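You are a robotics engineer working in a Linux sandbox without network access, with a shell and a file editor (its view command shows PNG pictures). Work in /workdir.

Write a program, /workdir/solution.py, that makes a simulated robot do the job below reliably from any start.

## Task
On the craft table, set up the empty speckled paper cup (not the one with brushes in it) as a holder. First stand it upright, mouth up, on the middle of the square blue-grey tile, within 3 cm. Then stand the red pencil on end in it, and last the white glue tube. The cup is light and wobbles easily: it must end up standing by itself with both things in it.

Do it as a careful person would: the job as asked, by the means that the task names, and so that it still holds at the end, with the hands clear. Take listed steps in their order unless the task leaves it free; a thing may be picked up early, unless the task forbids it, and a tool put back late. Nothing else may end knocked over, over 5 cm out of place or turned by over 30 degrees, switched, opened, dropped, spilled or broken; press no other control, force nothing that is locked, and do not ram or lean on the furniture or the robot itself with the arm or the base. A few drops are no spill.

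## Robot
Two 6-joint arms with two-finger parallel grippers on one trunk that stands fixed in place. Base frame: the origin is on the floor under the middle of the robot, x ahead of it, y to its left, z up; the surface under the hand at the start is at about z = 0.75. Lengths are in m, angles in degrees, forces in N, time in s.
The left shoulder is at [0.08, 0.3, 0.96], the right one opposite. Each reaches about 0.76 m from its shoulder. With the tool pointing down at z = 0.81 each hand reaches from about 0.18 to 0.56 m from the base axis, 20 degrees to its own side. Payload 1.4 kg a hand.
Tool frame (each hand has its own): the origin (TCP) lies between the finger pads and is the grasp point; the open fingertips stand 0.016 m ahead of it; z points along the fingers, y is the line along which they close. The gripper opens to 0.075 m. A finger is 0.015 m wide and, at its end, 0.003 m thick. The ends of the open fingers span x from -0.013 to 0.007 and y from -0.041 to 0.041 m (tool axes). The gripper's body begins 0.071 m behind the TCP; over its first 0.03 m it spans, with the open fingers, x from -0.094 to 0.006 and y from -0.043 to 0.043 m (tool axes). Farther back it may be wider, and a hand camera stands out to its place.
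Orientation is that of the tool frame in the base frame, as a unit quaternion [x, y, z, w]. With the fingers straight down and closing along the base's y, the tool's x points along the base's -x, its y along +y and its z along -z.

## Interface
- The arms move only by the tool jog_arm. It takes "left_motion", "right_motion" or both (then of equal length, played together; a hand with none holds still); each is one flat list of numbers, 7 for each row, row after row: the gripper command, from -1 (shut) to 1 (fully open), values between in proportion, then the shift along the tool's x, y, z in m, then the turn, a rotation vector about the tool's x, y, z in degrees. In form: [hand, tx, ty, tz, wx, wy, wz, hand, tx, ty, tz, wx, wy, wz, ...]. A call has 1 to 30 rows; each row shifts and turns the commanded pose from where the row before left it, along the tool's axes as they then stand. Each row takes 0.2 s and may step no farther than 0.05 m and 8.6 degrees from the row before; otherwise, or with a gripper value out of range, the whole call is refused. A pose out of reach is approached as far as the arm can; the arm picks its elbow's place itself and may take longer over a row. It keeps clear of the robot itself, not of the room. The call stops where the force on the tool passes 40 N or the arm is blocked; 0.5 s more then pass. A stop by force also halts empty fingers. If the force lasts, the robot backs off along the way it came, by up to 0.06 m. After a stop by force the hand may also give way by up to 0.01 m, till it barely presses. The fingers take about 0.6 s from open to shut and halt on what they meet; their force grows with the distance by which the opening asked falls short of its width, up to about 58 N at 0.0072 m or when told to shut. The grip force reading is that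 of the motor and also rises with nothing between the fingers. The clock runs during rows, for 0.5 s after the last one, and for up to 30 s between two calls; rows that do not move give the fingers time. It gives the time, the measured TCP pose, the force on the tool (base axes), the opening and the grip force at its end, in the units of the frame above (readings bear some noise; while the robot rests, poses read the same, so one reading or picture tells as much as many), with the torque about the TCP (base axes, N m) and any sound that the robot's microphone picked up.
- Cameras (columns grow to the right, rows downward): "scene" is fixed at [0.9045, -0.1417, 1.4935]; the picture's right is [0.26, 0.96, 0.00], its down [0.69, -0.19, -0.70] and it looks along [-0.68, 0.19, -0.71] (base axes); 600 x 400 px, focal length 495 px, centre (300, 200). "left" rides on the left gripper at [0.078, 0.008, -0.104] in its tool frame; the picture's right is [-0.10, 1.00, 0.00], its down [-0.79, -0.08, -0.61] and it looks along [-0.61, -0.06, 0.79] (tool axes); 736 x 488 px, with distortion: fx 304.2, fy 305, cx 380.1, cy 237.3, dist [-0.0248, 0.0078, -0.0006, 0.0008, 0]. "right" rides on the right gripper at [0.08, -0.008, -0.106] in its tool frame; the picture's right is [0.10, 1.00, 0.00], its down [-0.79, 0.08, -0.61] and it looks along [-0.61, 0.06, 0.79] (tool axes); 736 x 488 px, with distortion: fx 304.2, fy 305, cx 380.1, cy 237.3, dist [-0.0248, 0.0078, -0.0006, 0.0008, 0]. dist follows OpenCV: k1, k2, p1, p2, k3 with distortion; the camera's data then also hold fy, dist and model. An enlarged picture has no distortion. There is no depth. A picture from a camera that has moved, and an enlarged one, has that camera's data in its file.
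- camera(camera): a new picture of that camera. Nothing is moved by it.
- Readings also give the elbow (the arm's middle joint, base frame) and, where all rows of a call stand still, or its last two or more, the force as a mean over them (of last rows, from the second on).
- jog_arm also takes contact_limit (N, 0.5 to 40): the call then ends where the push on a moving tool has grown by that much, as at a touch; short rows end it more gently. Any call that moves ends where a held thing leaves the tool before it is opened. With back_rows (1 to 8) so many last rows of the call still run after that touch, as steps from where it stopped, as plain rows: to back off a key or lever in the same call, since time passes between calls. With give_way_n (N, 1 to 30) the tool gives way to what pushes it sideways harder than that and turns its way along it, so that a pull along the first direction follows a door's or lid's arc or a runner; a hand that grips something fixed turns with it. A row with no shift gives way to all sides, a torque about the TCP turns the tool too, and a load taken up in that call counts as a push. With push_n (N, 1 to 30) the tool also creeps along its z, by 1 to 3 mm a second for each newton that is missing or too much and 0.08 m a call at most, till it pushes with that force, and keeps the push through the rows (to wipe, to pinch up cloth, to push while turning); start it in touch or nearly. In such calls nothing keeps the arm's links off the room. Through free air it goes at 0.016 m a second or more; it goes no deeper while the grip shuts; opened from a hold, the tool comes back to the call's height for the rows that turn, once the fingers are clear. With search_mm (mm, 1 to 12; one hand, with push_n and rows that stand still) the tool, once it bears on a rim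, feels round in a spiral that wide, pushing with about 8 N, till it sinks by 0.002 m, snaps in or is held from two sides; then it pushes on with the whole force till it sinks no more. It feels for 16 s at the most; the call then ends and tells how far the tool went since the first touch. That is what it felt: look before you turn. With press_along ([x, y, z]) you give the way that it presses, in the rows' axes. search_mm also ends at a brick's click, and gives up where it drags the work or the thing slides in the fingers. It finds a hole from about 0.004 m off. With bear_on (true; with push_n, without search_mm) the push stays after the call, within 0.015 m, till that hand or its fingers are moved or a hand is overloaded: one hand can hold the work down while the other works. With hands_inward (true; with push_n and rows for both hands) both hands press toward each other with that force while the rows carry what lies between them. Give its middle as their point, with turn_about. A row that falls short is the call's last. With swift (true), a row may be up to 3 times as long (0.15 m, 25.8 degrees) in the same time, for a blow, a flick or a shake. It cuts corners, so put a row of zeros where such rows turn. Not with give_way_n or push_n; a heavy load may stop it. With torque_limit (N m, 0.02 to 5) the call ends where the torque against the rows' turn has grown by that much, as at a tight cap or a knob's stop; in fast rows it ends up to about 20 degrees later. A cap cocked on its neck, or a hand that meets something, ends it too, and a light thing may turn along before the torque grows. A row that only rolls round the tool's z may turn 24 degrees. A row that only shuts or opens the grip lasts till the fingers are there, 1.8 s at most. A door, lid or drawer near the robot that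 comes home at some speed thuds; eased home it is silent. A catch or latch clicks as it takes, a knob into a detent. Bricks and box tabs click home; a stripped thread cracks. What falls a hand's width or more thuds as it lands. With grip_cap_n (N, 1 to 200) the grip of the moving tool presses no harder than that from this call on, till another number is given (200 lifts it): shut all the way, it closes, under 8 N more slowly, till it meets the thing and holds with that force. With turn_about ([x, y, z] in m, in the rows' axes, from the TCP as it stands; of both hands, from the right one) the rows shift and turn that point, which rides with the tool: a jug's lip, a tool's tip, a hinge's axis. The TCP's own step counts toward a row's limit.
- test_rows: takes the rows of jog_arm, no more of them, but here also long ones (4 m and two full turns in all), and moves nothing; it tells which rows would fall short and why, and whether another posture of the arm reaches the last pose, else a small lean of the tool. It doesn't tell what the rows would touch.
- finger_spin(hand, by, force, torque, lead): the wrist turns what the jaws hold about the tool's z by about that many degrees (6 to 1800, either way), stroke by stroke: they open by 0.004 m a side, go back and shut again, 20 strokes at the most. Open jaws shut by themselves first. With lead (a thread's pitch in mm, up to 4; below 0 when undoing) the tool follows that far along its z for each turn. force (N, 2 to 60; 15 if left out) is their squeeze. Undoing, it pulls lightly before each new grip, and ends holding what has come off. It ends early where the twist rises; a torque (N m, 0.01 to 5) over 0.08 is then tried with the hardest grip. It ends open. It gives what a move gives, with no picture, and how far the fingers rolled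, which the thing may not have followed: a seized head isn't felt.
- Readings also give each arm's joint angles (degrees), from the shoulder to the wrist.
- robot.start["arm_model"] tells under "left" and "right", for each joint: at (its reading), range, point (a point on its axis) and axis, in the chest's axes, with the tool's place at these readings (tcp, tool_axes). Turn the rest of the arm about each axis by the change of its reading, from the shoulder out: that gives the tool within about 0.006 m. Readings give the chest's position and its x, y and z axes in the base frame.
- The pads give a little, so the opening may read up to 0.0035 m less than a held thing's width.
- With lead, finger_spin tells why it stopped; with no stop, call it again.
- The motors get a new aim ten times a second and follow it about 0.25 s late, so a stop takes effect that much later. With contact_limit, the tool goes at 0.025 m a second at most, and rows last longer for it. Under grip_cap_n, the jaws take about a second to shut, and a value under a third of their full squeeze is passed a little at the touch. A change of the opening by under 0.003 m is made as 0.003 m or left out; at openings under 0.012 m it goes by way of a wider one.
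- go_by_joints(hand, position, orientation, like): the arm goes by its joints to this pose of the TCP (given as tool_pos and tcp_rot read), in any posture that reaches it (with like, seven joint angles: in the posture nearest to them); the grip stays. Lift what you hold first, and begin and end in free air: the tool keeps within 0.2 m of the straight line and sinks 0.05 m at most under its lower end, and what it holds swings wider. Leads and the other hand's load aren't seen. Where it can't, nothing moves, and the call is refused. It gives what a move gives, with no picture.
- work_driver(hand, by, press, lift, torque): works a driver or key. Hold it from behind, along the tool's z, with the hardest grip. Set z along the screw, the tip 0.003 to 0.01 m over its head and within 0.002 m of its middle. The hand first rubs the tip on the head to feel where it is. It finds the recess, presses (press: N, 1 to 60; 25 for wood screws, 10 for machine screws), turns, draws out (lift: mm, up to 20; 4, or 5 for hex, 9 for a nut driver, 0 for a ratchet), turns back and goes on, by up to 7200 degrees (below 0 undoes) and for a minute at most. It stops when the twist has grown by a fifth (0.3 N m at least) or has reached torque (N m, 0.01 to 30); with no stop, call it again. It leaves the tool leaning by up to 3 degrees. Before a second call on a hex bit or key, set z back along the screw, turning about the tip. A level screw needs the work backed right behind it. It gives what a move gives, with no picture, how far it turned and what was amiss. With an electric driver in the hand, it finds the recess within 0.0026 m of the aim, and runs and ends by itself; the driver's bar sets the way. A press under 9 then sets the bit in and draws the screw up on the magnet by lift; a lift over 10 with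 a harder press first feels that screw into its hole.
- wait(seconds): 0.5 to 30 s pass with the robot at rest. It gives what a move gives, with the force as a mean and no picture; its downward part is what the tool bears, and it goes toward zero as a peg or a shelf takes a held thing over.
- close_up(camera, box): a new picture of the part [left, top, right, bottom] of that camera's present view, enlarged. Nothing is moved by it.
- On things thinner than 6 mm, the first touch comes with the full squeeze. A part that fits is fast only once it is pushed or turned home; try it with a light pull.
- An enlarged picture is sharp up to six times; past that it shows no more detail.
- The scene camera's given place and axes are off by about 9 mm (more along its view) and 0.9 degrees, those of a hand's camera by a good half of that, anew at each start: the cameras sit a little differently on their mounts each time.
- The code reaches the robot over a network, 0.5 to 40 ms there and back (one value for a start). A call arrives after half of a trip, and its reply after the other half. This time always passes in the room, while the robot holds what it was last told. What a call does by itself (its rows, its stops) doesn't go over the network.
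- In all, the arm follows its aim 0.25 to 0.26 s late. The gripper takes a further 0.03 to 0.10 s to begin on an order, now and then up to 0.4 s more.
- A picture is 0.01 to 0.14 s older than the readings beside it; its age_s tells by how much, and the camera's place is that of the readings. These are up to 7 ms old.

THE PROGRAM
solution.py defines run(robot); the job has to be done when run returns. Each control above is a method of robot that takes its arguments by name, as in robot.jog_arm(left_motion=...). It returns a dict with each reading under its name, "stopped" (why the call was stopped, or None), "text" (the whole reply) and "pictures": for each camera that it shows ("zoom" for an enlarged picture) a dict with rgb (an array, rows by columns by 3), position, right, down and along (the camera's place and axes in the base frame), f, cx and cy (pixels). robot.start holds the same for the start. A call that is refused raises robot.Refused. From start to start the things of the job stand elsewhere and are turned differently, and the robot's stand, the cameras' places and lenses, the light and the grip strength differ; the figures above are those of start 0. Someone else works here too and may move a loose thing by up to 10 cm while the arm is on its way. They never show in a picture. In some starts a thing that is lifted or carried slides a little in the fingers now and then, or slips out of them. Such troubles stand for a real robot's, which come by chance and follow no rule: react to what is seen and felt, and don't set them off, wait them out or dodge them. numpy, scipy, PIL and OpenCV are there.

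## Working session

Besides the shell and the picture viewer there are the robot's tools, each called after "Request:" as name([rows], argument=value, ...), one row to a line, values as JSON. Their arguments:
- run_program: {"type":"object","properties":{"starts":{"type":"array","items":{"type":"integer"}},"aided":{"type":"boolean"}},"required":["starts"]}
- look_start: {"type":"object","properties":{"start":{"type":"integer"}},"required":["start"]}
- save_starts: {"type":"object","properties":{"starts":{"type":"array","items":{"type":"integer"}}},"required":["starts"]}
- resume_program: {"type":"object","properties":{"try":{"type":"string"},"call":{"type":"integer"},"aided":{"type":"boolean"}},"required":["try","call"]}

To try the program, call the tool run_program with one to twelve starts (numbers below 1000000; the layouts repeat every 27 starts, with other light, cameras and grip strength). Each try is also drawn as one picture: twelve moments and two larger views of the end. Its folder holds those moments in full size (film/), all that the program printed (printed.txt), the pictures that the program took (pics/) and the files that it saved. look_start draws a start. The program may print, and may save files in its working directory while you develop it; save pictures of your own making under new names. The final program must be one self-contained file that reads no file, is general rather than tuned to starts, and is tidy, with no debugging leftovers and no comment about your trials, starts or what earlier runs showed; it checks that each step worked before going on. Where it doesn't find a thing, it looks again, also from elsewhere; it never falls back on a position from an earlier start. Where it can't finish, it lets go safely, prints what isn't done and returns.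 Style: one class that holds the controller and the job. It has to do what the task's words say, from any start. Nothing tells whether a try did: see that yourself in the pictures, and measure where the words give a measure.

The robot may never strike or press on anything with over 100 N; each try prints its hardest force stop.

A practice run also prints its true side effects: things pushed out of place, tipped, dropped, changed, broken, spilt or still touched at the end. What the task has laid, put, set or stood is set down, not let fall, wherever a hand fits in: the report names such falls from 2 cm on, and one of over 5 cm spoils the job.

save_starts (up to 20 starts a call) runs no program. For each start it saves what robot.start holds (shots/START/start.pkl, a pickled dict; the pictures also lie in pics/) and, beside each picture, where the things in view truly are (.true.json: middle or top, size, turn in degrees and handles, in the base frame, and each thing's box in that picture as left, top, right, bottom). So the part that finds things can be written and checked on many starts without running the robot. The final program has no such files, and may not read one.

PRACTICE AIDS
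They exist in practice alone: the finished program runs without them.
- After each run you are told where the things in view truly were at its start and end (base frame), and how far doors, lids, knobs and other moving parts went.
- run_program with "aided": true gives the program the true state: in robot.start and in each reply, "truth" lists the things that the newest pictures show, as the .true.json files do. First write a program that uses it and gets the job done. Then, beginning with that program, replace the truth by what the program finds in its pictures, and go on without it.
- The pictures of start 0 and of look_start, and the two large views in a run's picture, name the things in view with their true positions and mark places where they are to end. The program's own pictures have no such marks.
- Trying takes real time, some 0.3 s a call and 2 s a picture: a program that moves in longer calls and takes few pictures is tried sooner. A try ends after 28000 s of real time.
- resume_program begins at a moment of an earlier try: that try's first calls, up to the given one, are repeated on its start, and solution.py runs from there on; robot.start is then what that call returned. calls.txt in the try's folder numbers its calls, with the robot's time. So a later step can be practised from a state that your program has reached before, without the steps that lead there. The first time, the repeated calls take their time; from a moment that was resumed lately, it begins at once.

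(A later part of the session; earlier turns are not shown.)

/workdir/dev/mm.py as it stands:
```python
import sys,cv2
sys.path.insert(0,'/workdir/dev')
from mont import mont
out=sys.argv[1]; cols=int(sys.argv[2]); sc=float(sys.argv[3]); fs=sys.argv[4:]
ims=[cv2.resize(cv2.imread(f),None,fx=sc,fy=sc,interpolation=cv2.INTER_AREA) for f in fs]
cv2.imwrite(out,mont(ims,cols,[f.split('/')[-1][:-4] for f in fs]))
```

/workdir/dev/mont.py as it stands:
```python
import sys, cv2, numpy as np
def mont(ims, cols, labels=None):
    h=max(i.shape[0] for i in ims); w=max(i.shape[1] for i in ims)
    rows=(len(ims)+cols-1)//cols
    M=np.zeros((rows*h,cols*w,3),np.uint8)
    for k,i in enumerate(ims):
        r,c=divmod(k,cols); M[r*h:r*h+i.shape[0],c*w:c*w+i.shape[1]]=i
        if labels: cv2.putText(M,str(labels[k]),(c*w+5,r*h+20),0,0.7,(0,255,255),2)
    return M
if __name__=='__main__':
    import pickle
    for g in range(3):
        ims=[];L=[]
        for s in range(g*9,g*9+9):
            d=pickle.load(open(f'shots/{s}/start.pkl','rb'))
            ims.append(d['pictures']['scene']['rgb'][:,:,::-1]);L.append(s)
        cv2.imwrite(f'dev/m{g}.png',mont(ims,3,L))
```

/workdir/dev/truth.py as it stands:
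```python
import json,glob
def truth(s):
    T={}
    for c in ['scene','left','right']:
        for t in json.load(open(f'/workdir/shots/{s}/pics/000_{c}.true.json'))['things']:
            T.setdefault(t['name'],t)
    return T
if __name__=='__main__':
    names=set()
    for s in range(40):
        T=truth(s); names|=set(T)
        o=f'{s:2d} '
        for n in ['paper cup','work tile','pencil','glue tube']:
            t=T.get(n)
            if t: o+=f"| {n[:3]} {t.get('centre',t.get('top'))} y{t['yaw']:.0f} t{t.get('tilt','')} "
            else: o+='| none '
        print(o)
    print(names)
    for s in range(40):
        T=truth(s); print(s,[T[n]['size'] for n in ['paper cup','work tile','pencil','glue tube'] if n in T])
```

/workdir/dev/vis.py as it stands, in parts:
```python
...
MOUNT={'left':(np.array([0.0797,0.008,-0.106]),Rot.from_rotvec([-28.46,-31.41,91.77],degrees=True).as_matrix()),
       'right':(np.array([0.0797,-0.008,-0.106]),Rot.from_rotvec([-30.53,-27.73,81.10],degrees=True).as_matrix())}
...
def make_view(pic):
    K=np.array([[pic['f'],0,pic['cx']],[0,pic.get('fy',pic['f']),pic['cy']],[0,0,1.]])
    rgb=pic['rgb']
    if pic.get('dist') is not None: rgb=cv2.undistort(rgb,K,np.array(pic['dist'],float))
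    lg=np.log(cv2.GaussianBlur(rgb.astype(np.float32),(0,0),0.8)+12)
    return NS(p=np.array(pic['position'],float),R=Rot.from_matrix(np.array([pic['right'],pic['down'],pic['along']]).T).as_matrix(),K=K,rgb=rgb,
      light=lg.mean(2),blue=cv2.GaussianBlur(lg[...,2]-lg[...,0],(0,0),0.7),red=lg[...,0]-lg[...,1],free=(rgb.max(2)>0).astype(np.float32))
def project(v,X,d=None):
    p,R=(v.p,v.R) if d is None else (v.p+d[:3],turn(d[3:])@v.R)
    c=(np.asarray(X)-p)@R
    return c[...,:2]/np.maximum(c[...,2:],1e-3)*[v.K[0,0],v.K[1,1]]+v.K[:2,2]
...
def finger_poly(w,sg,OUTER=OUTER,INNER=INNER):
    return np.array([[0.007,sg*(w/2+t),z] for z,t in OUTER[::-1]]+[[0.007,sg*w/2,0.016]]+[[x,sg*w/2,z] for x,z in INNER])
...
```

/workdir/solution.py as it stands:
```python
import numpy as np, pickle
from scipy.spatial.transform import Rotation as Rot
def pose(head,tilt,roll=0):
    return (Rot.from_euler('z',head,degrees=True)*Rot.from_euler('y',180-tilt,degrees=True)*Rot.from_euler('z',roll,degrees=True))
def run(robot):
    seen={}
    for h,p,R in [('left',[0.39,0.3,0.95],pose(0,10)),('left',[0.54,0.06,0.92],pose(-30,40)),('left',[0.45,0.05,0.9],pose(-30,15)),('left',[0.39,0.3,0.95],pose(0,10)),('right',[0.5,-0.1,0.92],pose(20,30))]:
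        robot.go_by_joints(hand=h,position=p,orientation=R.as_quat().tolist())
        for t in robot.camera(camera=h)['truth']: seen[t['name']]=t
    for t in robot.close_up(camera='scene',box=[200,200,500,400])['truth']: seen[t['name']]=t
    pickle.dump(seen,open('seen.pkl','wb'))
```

View /workdir/start0/pics/000_scene.png

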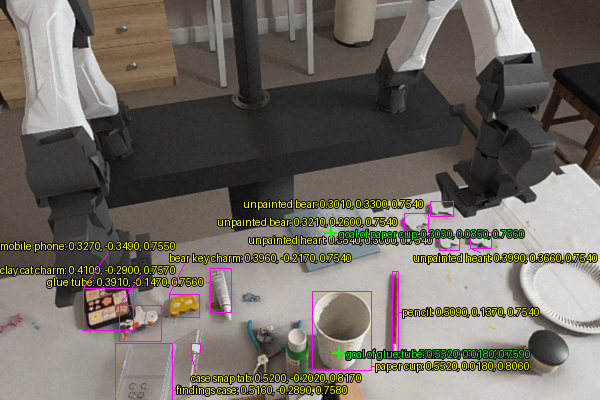

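```bash
cd /workdir; cat dev/cal4.py; python3 dev/truth.py | head -28; ls runs/004_start1 runs/004_start1/pics | head -60; python3 -c "
import pickle
s=pickle.load(open('shots/0/start.pkl','rb'))
print(s.keys()); print(s['arm_model']['left']); print(s['text'][:1500])"
```

```text
import sys,pickle; sys.path.insert(0,'dev')
from vis import *
from kin import Kin
from scipy.optimize import minimize
np.set_printoptions(precision=2,suppress=True,linewidth=170)
out=pickle.load(open('/workdir/dev/cal3.pkl','rb'))
starts={s:pickle.load(open(f'/workdir/shots/{s}/start.pkl','rb')) for s in [1,12,19,23]}
D=np.radians(1)
def build(src):
  G=[]
  for s in starts:
    for h in ['left','right']:
        k=Kin(starts[s],h); L=[]; prev=k.at
        for o in out:
            if o['s']!=s or o['h']!=h: continue
            r=o['r']; q=np.radians(np.array(r[h+'_joint angles'])[[0,1,3,4,5,6]]); sg=np.sign(q-prev); prev=q
            if np.sort(o['ok'])[1]<15 or o['ok'].min()<6 or np.abs(o['d'][:3]).max()>0.04: continue
            p,R,P,A=k.fk(q,True); Rt=Rot.from_quat(r[h+'_tcp_rot']).as_matrix(); pt=np.array(r[h+'_tool_pos'])
            d=o['d'].copy()
            if src!='cam':
                if src=='fk': pt,Rt=p,R
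                cp=pt+Rt@MOUNT[h][0]; cR=Rt@MOUNT[h][1]
                d=np.r_[o['cp']+d[:3]-cp,Rot.from_matrix(turn(d[3:])@o['cR']@cR.T).as_rotvec()]
            J=np.vstack([np.cross(A,o['cp']-P).T,A.T]); M=np.zeros((6,6)); M[:3,:3]=Rt; M[3:,3:]=Rt
            pts=[(P[1]+P[2])/2,(P[2]+P[3])/2,P[4],p+R@[-0.044,0,-0.11]]; ms=[1.4,1.0,0.8,0.9]; first=[1,2,3,5]
            tau=np.array([sum(m*np.cross(x-P[i],[0,0,-9.81])@A[i] for x,m,f in zip(pts,ms,first) if f>=i) for i in range(6)])
            L.append(NS(J=J,M=M,tau=tau,sg=sg,d=d,C=np.linalg.inv(o['H']+np.eye(6)),q=q,Rt=Rt,g=Rt.T@[0,0,-1.],cp=o['cp'],pt=pt))
        G.append(L)
  return G
def nll(G,feat,sq,sp,ret=False):
    tot=0;X=[]
    for L in G:
        A=np.vstack([feat(o) for o in L]); y=np.concatenate([o.d for o in L]); S=A@A.T
        for i,o in enumerate(L): S[6*i:6*i+6,6*i:6*i+6]+=o.C*sp**2+(o.J*(sq*D)**2)@o.J.T+np.diag([.0004**2]*3+[(.05*D)**2]*3)
        c=np.linalg.cholesky(S); z=np.linalg.solve(c,y); tot+=.5*z@z+np.log(np.diag(c)).sum(); X.append(A.T@np.linalg.solve(S,y))
    return (tot,np.array(X)) if ret else tot
base=lambda o:[o.J*1.5*D,o.M*np.r_[[.005]*3,[1.5*D]*3]]
F={'base':lambda o:np.hstack(base(o)),
 'sag':lambda o:np.hstack(base(o)+[(o.J*o.tau)[:,1:5]*D*[.2,.2,1,1]]),
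 'sag+signtau':lambda o:np.hstack(base(o)+[(o.J*o.tau)[:,1:5]*D*[.2,.2,1,1],(o.J*np.tanh(o.tau/.05))[:,3:5]*D*.5]),
 'sag+dir':lambda o:np.hstack(base(o)+[(o.J*o.tau)[:,1:5]*D*[.2,.2,1,1],(o.J*o.sg)*D*.3]),
 'sag+scale':lambda o:np.hstack(base(o)+[(o.J*o.tau)[:,1:5]*D*[.2,.2,1,1],(o.J*(o.q-np.radians([20,20,90,40,90,0])))*D*1]),
 'sag+base':lambda o:np.hstack(base(o)+[(o.J*o.tau)[:,1:5]*D*[.2,.2,1,1],np.eye(6)[:,:3]*.003,np.vstack([np.cross(np.eye(3),o.cp-[.06,0,.92]).T,np.eye(3)])*D*.5]),
}
if __name__=='__main__':
  for src in ['cam','tool','fk']:
    G=build(src)
    for n,f in F.items():
        if src!='cam' and n!='sag': continue
        r=minimize(lambda x:nll(G,f,np.exp(x[:6]),np.exp(x[6])),np.r_[[-1.5]*6,0],method='L-BFGS-B',options=dict(maxiter=12))
        print(src,n,round(r.fun,1),np.exp(r.x))
        if src=='cam' and n in('sag+dir','sag+signtau'): print(nll(G,f,np.exp(r.x[:6]),np.exp(r.x[6]),True)[1])
 0 | pap [0.552, 0.018, 0.806] y-90 t0 | wor [0.305, 0.085, 0.756] y94 t | pen [0.509, 0.137, 0.754] y155 t0 | glu [0.391, -0.147, 0.756] y-86 t86 
 1 | pap [0.602, 0.018, 0.806] y-90 t0 | wor [0.42, 0.0, 0.756] y-90 t | pen [0.391, 0.195, 0.754] y-174 t0 | glu [0.441, -0.147, 0.756] y-86 t86 
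 2 | pap [0.602, 0.018, 0.806] y-90 t0 | wor [0.354, -0.024, 0.756] y174 t | pen [0.382, 0.124, 0.754] y31 t0 | glu [0.441, -0.147, 0.756] y-86 t86 
 3 | pap [0.602, 0.018, 0.806] y-90 t0 | wor [0.351, -0.002, 0.756] y3 t | pen [0.543, 0.159, 0.754] y-159 t0 | glu [0.441, -0.147, 0.756] y-86 t86 
 4 | pap [0.552, 0.068, 0.806] y-90 t0 | wor [0.37, 0.05, 0.756] y-90 t | pen [0.481, 0.293, 0.754] y-10 t0 | glu [0.391, -0.097, 0.756] y-86 t86 
 5 | pap [0.602, 0.018, 0.806] y-90 t0 | wor [0.362, -0.014, 0.756] y-82 t | pen [0.555, 0.244, 0.754] y100 t0 | glu [0.441, -0.147, 0.756] y-86 t86 
 6 | pap [0.552, 0.068, 0.806] y-90 t0 | wor [0.318, 0.023, 0.756] y-95 t | pen [0.43, 0.171, 0.754] y-25 t0 | glu [0.391, -0.097, 0.756] y-86 t86 
 7 | pap [0.652, -0.032, 0.806] y-90 t0 | wor [0.427, -0.044, 0.756] y87 t | pen [0.433, 0.15, 0.754] y2 t0 | glu [0.491, -0.197, 0.756] y-86 t86 
 8 | pap [0.602, 0.018, 0.806] y-90 t0 | wor [0.381, 0.009, 0.756] y-95 t | pen [0.54, 0.17, 0.754] y167 t0 | glu [0.441, -0.147, 0.756] y-86 t86 
 9 | pap [0.602, 0.018, 0.806] y-90 t0 | wor [0.37, 0.042, 0.756] y175 t | pen [0.57, 0.206, 0.754] y-161 t0 | glu [0.441, -0.147, 0.756] y-86 t86 
10 | pap [0.602, -0.032, 0.806] y-90 t0 | wor [0.37, 0.027, 0.756] y-57 t | pen [0.533, 0.128, 0.754] y105 t0 | glu [0.441, -0.197, 0.756] y-86 t86 
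11 | pap [0.602, 0.018, 0.806] y-90 t0 | wor [0.382, 0.008, 0.756] y-100 t | pen [0.549, 0.186, 0.754] y5 t0 | glu [0.441, -0.147, 0.756] y-86 t86 
12 | pap [0.602, 0.018, 0.806] y-90 t0 | wor [0.42, 0.0, 0.756] y-90 t | pen [0.461, 0.178, 0.754] y161 t0 | glu [0.441, -0.147, 0.756] y-86 t86 
13 | pap [0.602, -0.032, 0.806] y-90 t0 | wor [0.414, -0.004, 0.756] y92 t | pen [0.451, 0.127, 0.754] y7 t0 | glu [0.441, -0.197, 0.756] y-86 t86 
14 | pap [0.602, 0.068, 0.806] y-90 t0 | wor [0.375, 0.043, 0.756] y1 t | pen [0.377, 0.214, 0.754] y-6 t0 | glu [0.441, -0.097, 0.756] y-86 t86 
15 | pap [0.652, 0.018, 0.806] y-90 t0 | wor [0.427, 0.014, 0.756] y2 t | pen [0.539, 0.144, 0.754] y12 t0 | glu [0.491, -0.147, 0.756] y-86 t86 
16 | pap [0.602, -0.032, 0.806] y-90 t0 | wor [0.359, -0.05, 0.756] y-95 t | pen [0.509, 0.197, 0.754] y4 t0 | glu [0.441, -0.197, 0.756] y-86 t86 
17 | pap [0.602, 0.018, 0.806] y-90 t0 | wor [0.42, 0.0, 0.756] y-90 t | pen [0.328, 0.176, 0.754] y-89 t0 | glu [0.441, -0.147, 0.756] y-86 t86 
18 | pap [0.552, 0.018, 0.806] y-90 t0 | wor [0.347, 0.013, 0.756] y-3 t | pen [0.522, 0.23, 0.754] y17 t0 | glu [0.391, -0.147, 0.756] y-86 t86 
19 | pap [0.652, 0.018, 0.806] y-90 t0 | wor [0.47, 0.0, 0.756] y-90 t | pen [0.559, 0.249, 0.754] y-89 t0 | glu [0.491, -0.147, 0.756] y-86 t86 
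20 | pap [0.602, 0.068, 0.806] y-90 t0 | wor [0.408, 0.058, 0.756] y85 t | pen [0.471, 0.214, 0.754] y-2 t0 | glu [0.441, -0.097, 0.756] y-86 t86 
21 | pap [0.652, 0.018, 0.806] y-90 t0 | wor [0.429, 0.043, 0.756] y-159 t | pen [0.498, 0.182, 0.754] y163 t0 | glu [0.491, -0.147, 0.756] y-86 t86 
22 | pap [0.652, -0.032, 0.806] y-90 t0 | wor [0.426, -0.015, 0.756] y-43 t | pen [0.616, 0.147, 0.754] y9 t0 | glu [0.491, -0.197, 0.756] y-86 t86 
23 | pap [0.602, -0.032, 0.806] y-90 t0 | wor [0.42, -0.05, 0.756] y-90 t | pen [0.524, 0.173, 0.754] y-27 t0 | glu [0.441, -0.197, 0.756] y-86 t86 
24 | pap [0.602, -0.032, 0.806] y-90 t0 | wor [0.401, -0.05, 0.756] y101 t | pen [0.443, 0.155, 0.754] y175 t0 | glu [0.441, -0.197, 0.756] y-86 t86 
25 | pap [0.552, 0.018, 0.806] y-90 t0 | wor [0.351, 0.04, 0.756] y-113 t | pen [0.332, 0.189, 0.754] y180 t0 | glu [0.391, -0.147, 0.756] y-86 t86 
26 | pap [0.552, 0.068, 0.806] y-90 t0 | wor [0.316, 0.046, 0.756] y86 t | pen [0.497, 0.238, 0.754] y-157 t0 | glu [0.391, -0.097, 0.756] y-86 t86 
27 | pap [0.552, 0.018, 0.806] y-90 t0 | wor [0.305, 0.085, 0.756] y94 t | pen [0.509, 0.137, 0.754] y155 t0 | glu [0.391, -0.147, 0.756] y-86 t86 
runs/004_start1:
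calls.txt
film
film.png
log.pkl
pics
printed.txt
solution.py

runs/004_start1/pics:
000_left.json
000_left.png
000_right.json
000_right.png
000_scene.json
000_scene.png
005_right.json
005_right.png
008_right.json
008_right.png
009_left.json
009_left.png
011_right.json
011_right.png
013_right.json
013_right.png
018_right.json
018_right.png
019_zoom.json
019_zoom.png
022_right.json
022_right.png
023_zoom.json
023_zoom.png
028_left.json
028_left.png
029_zoom.json
029_zoom.png
031_left.json
031_left.png
dict_keys(['stopped', 'text', 't', 'left_tool_pos', 'left_tcp_rot', 'left_ft_force', 'left_torque', 'left_width', 'left_gripper_force', 'left_joint angles', 'left_elbow', 'right_tool_pos', 'right_tcp_rot', 'right_ft_force', 'right_torque', 'right_width', 'right_gripper_force', 'right_joint angles', 'right_elbow', 'chest position', 'chest axes', 'pictures', 'arm_model'])
{'at': [0.26, 26.66, 0.0, 92.89, 61.26, 90.4, -0.21], 'range': [[-148.0, 173.0], [-88.0, 118.0], [0.0, 0.0], [2.0, 175.0], [-88.0, 88.0], [2.0, 178.0], [-118.0, 118.0]], 'point': [[0.06, 0.3, -0.0409], [0.08, 0.2999, 0.0], [0.08, 0.2999, 0.0], [0.1985, 0.2993, 0.2359], [0.4412, 0.2982, 0.1673], [0.4796, 0.2981, 0.0927], [0.4396, 0.2985, 0.058]], 'axis': [[0.0, 0.0, -1.0], [0.0046, 1.0, 0.0], [0.0, 0.0, 0.0], [0.0046, 1.0, 0.0], [0.0046, 1.0, 0.0], [0.9999, -0.0046, -0.0142], [0.0142, -0.007, 0.9999]], 'slides': [False, False, False, False, False, False, False], 'tcp': [0.3938, 0.2998, -0.0724], 'tool_axes': [[-0.9999, 0.0083, 0.0143], [0.0084, 0.9999, 0.0069], [-0.0142, 0.007, -0.9999]]}
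t: 0.0
left_tool_pos: [0.3937, 0.2997, 0.8875]
left_tcp_rot: [0.004, 1.0, 0.003, -0.007]
left_ft_force: [-0.8, -0.3, 0.7]
left_torque: [0.0, -0.01, -0.02]
left_width: 0.0749
left_gripper_force: 0.2
left_joint angles: [0.3, 26.7, 0.0, 92.9, 61.3, 90.4, -0.2]
left_elbow: [0.1979, 0.2991, 1.1959]
right_tool_pos: [0.3973, -0.2995, 0.8843]
right_tcp_rot: [-0.005, 1.0, -0.003, 0.0]
right_ft_force: [-0.3, -0.1, -0.4]
right_torque: [-0.01, 0.0, -0.01]
right_width: 0.0749
right_gripper_force: 0.0
right_joint angles: [0.3, 26.8, 0.0, 93.3, 59.9, 90.3, -0.3]
right_elbow: [0.1992, -0.2991, 1.196]
chest position: [0.0001, -0.0, 0.96]
chest axes: [[1.0, 0.0, 0.0], [0.0, 1.0, 0.0], [0.0, 0.0, 1.0]]Exception ignored on flushing sys.stdout:
BrokenPipeError: [Errno 32] Broken pipe
```

```bash
cd /workdir; python3 -c "
import pickle
L=pickle.load(open('runs/004_start1/log.pkl','rb'))
for i,(tag,cam,r,p) in enumerate(L): print(i,tag,cam,r['left_tool_pos'],r['left_width'],r['right_tool_pos'],r['right_width'])
"; cat runs/004_start1/solution.py; cat dev/a.py
```

```text
0 side right [0.3689, 0.1193, 0.872] 0.0749 [0.3988, -0.0625, 0.9915] 0.0749
1 side shut right [0.3696, 0.1192, 0.8716] 0.0 [0.3982, -0.0614, 0.9914] 0.0749
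2 shut left [0.3696, 0.1192, 0.8716] 0.0 [0.3982, -0.0614, 0.9914] 0.0749
3 front shut right [0.371, 0.1206, 0.8669] 0.0 [0.3982, -0.0615, 0.9914] 0.0749
4 front right [0.3711, 0.1209, 0.8667] 0.0749 [0.3982, -0.0614, 0.9914] 0.0749
5 tube right [0.3926, 0.3003, 0.9486] 0.0749 [0.4682, -0.1476, 0.8046] 0.0749
6 tubez right [0.3926, 0.3003, 0.9486] 0.0749 [0.4682, -0.1476, 0.8046] 0.0749
7 tubes right [0.3925, 0.3003, 0.9486] 0.0749 [0.4448, -0.118, 0.8117] 0.0749
8 tubesz right [0.3925, 0.3003, 0.9486] 0.0749 [0.4448, -0.118, 0.8117] 0.0749
9 cup left [0.5396, 0.0566, 0.909] 0.0749 [0.3939, -0.3015, 0.9491] 0.0749
10 cupz left [0.5396, 0.0566, 0.909] 0.0749 [0.3939, -0.3015, 0.9491] 0.0749
11 cup2 left [0.5443, 0.0557, 0.8424] 0.0749 [0.3937, -0.3015, 0.9494] 0.0749
import numpy as np, pickle, time
from scipy.spatial.transform import Rotation as Rot
def pose(head,tilt,roll=0):
    return (Rot.from_euler('z',head,degrees=True)*Rot.from_euler('y',180-tilt,degrees=True)*Rot.from_euler('z',roll,degrees=True))
def run(robot):
    log=[]
    T={t['name']:t for t in robot.start['truth']}
    def go(h,p,R):
        try: r=robot.go_by_joints(hand=h,position=list(map(float,p)),orientation=R.as_quat().tolist())
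        except robot.Refused as e:
            print('refused',h,p,e); return None
        return r
    def shot(tag,c,r,box=None):
        q=robot.camera(camera=c) if box is None else robot.close_up(camera=c,box=box)
        log.append((tag,c,{k:v for k,v in r.items() if k!='truth'},list(q['pictures'].values())[0]))
    go('left',[0.39,0.3,0.95],pose(0,10)); go('right',[0.39,-0.3,0.95],pose(0,10))
    go('left',[0.37,0.12,0.87],pose(0,0))
    r=go('right',[0.40,-0.06,0.99],pose(90,52)); shot('side','right',r)
    r=robot.jog_arm(left_motion=[-1,0,0,0,0,0,0]); shot('side shut','right',r); shot('shut','left',r)
    r=go('left',[0.37,0.12,0.87],pose(-90,0)); shot('front shut','right',r)
    r=robot.jog_arm(left_motion=[1,0,0,0,0,0,0]); shot('front','right',r)
    go('left',[0.39,0.3,0.95],pose(0,10))
    g=np.array(T['glue tube']['centre'])
    go('right',g+[0,0,0.15],pose(0,10))
    r=go('right',g+[0.03,0,0.05],pose(0,0)); shot('tube','right',r); shot('tubez','right',r,[200,0,560,240])
    go('right',g+[0,0,0.15],pose(0,10))
    r=go('right',g+[0,0.03,0.05],pose(90,20)); shot('tubes','right',r); shot('tubesz','right',r,[200,0,560,240])
    go('right',g+[0,0,0.15],pose(0,10))
    go('right',[0.39,-0.3,0.95],pose(0,10))
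    c=np.array(T['paper cup']['centre'])
    r=go('left',c+[-0.06,0.04,0.10],pose(-30,40)); shot('cup','left',r); shot('cupz','left',r,[200,0,560,240])
    r=go('left',c+[-0.06,0.04,0.03],pose(-30,50)); shot('cup2','left',r)
    pickle.dump(log,open('log.pkl','wb'))
import sys,pickle; sys.path.insert(0,'dev')
from cam import *
from mont import mont
np.set_printoptions(precision=4,suppress=True,linewidth=170)
# mean mount and mean picture in tool-plane coordinates
M={}
for h in ['left','right']:
    P=[];Rs=[]
    for s in [1,12,19,23]:
        for hh,r,pic in pickle.load(open(f'runs/005_start{s}/log.pkl','rb'))[0]:
            if hh!=h: continue
            Rt=Rot.from_quat(r[h+'_tcp_rot']).as_matrix(); P.append((pic['position']-np.array(r[h+'_tool_pos']))@Rt); Rs.append(Rt.T@np.array([pic['right'],pic['down'],pic['along']]).T)
    M[h]=(np.mean(P,0),Rot.from_matrix(Rs).mean().as_matrix()); print(h,M[h][0],np.degrees(Rot.from_matrix(M[h][1]).as_rotvec()),np.std(P,0))
ims=[]
for h in ['left','right']:
    st=[];tips=[]
    for s in range(40):
        d=pickle.load(open(f'shots/{s}/start.pkl','rb')); cam=Cam(d['pictures'][h]); cam.p,cam.R=M[h]
        g=cv2.GaussianBlur(cam.rgb.astype(np.float32).max(2),(0,0),0.7); st.append(g/np.percentile(g,70))
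    med=np.median(st,0); im=cv2.cvtColor(np.clip(med*220,0,255).astype(np.uint8),cv2.COLOR_GRAY2BGR)
    lo=np.percentile(st,85,0) if False else None
    m=med<0.62
    def back(uv,axis,val):
        r=cam.R@np.r_[(np.array(uv)-cam.K[:2,2])/[cam.K[0,0],cam.K[1,1]],1]; return cam.p+r*(val-cam.p[axis])/r[axis]
    for sg in (-1,1):
        u0,v0=cam.proj([0.007,sg*0.039,0.016]).astype(int)
        for v in list(range(v0-4,v0+20,3))+list(range(v0+20,v0+190,20)):
            uc=int(cam.proj([0.007,sg*0.0385,0.016])[0]+sg*(v-v0)*0.25)
            if not m[v,uc]: continue
            a=uc;b=uc
            while m[v,a] and a>0:a-=1
            while m[v,b] and b<735:b+=1
            o,i=(a+.5,b-.5) if sg<0 else (b-.5,a+.5)
            print(h,sg,v-v0,'outer',back((o,v),0,0.007)*1e3//.1/10,'inner',back((i,v),1,sg*0.0375)*1e3//.1/10)
    ims.append(im)
cv2.imwrite('dev/m0.png',mont(ims,2))
```

```bash
cd /workdir; python3 dev/mm.py dev/m0.png 2 1 runs/004_start1/pics/005_right.png runs/004_start1/pics/008_right.png runs/004_start1/pics/011_right.png runs/004_start1/pics/013_right.png runs/004_start1/pics/018_right.png runs/004_start1/pics/022_right.png
```

```text
(no output)
```

View /workdir/dev/m0.png

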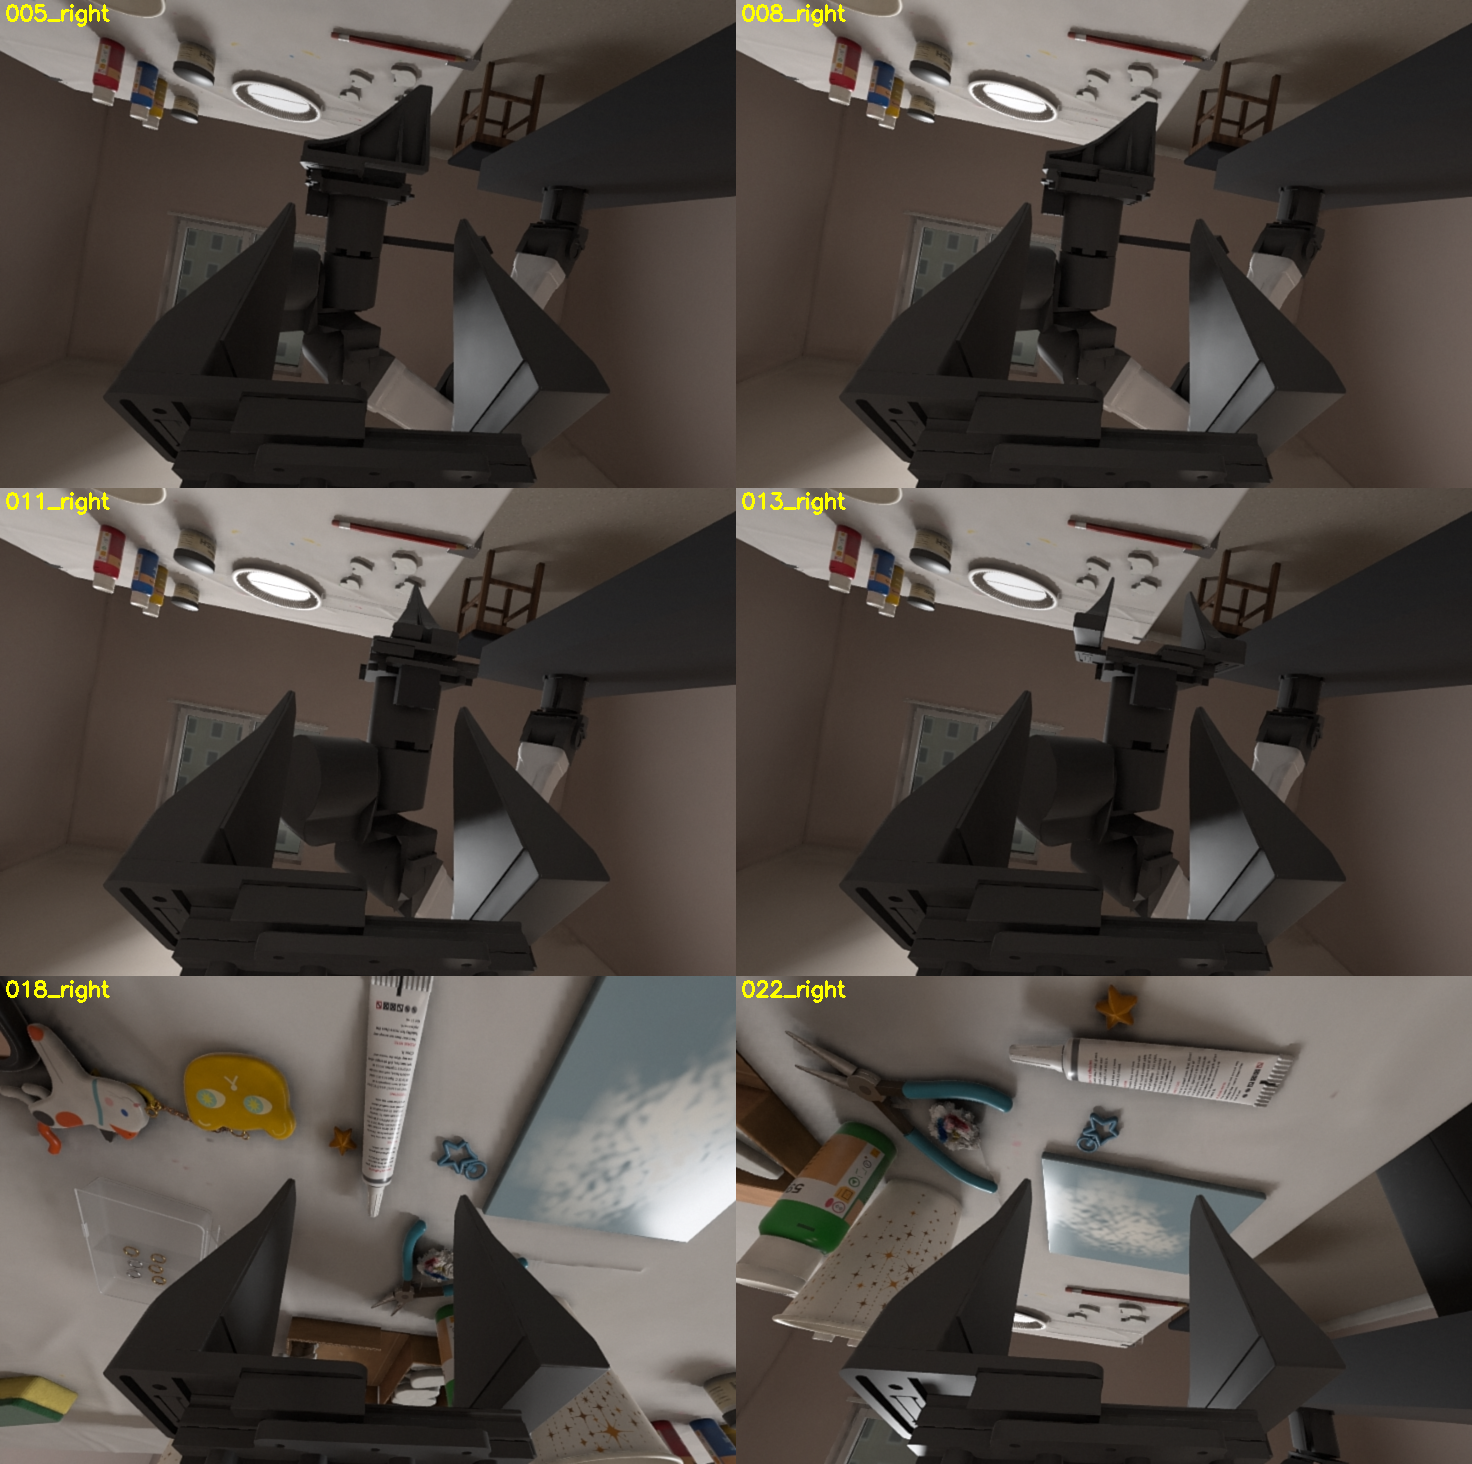

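```bash
cd /workdir; cat > dev/a.py <<'EOF'
import sys,pickle; sys.path.insert(0,'dev')
from vis import *
from mont import mont
np.set_printoptions(precision=2,suppress=True,linewidth=170)
ims=[]
for s in [1,12,19,23]:
  log=pickle.load(open(f'runs/005_start{s}/log.pkl','rb'))[0]
  for h in ['left','right']:
    V=[make_view(p) for hh,r,p in log if hh==h]
    m=np.percentile([v.light for v in V],85,0)
    t=NS(p=MOUNT[h][0],R=MOUNT[h][1],K=V[0].K)
    for sg in (-1,1):
        P=project(t,finger_poly(0.075,sg)); c=project(t,[0.007,sg*0.039,0.016]).round().astype(int)
        im=m[c[1]-20:c[1]+60,c[0]-40:c[0]+40]; im=cv2.resize(np.clip((im-3)*110,0,255).astype(np.uint8),None,fx=4,fy=4,interpolation=cv2.INTER_CUBIC)
        im=cv2.cvtColor(im,cv2.COLOR_GRAY2BGR)
        cv2.polylines(im,[((P-c+[40,20]+.5)*4-.5).round().astype(np.int32)],False,(0,0,255),1)
        ims.append(im)
    print(s,h,V[0].K[0,0],V[0].K[:2,2])
cv2.imwrite('dev/m0.png',mont(ims,4))
EOF
python3 dev/a.py
```

```text
1 left 304.2 [380.1 237.3]
1 right 304.2 [380.1 237.3]
12 left 304.2 [380.1 237.3]
12 right 304.2 [380.1 237.3]
19 left 304.2 [380.1 237.3]
19 right 304.2 [380.1 237.3]
23 left 304.2 [380.1 237.3]
23 right 304.2 [380.1 237.3]
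```

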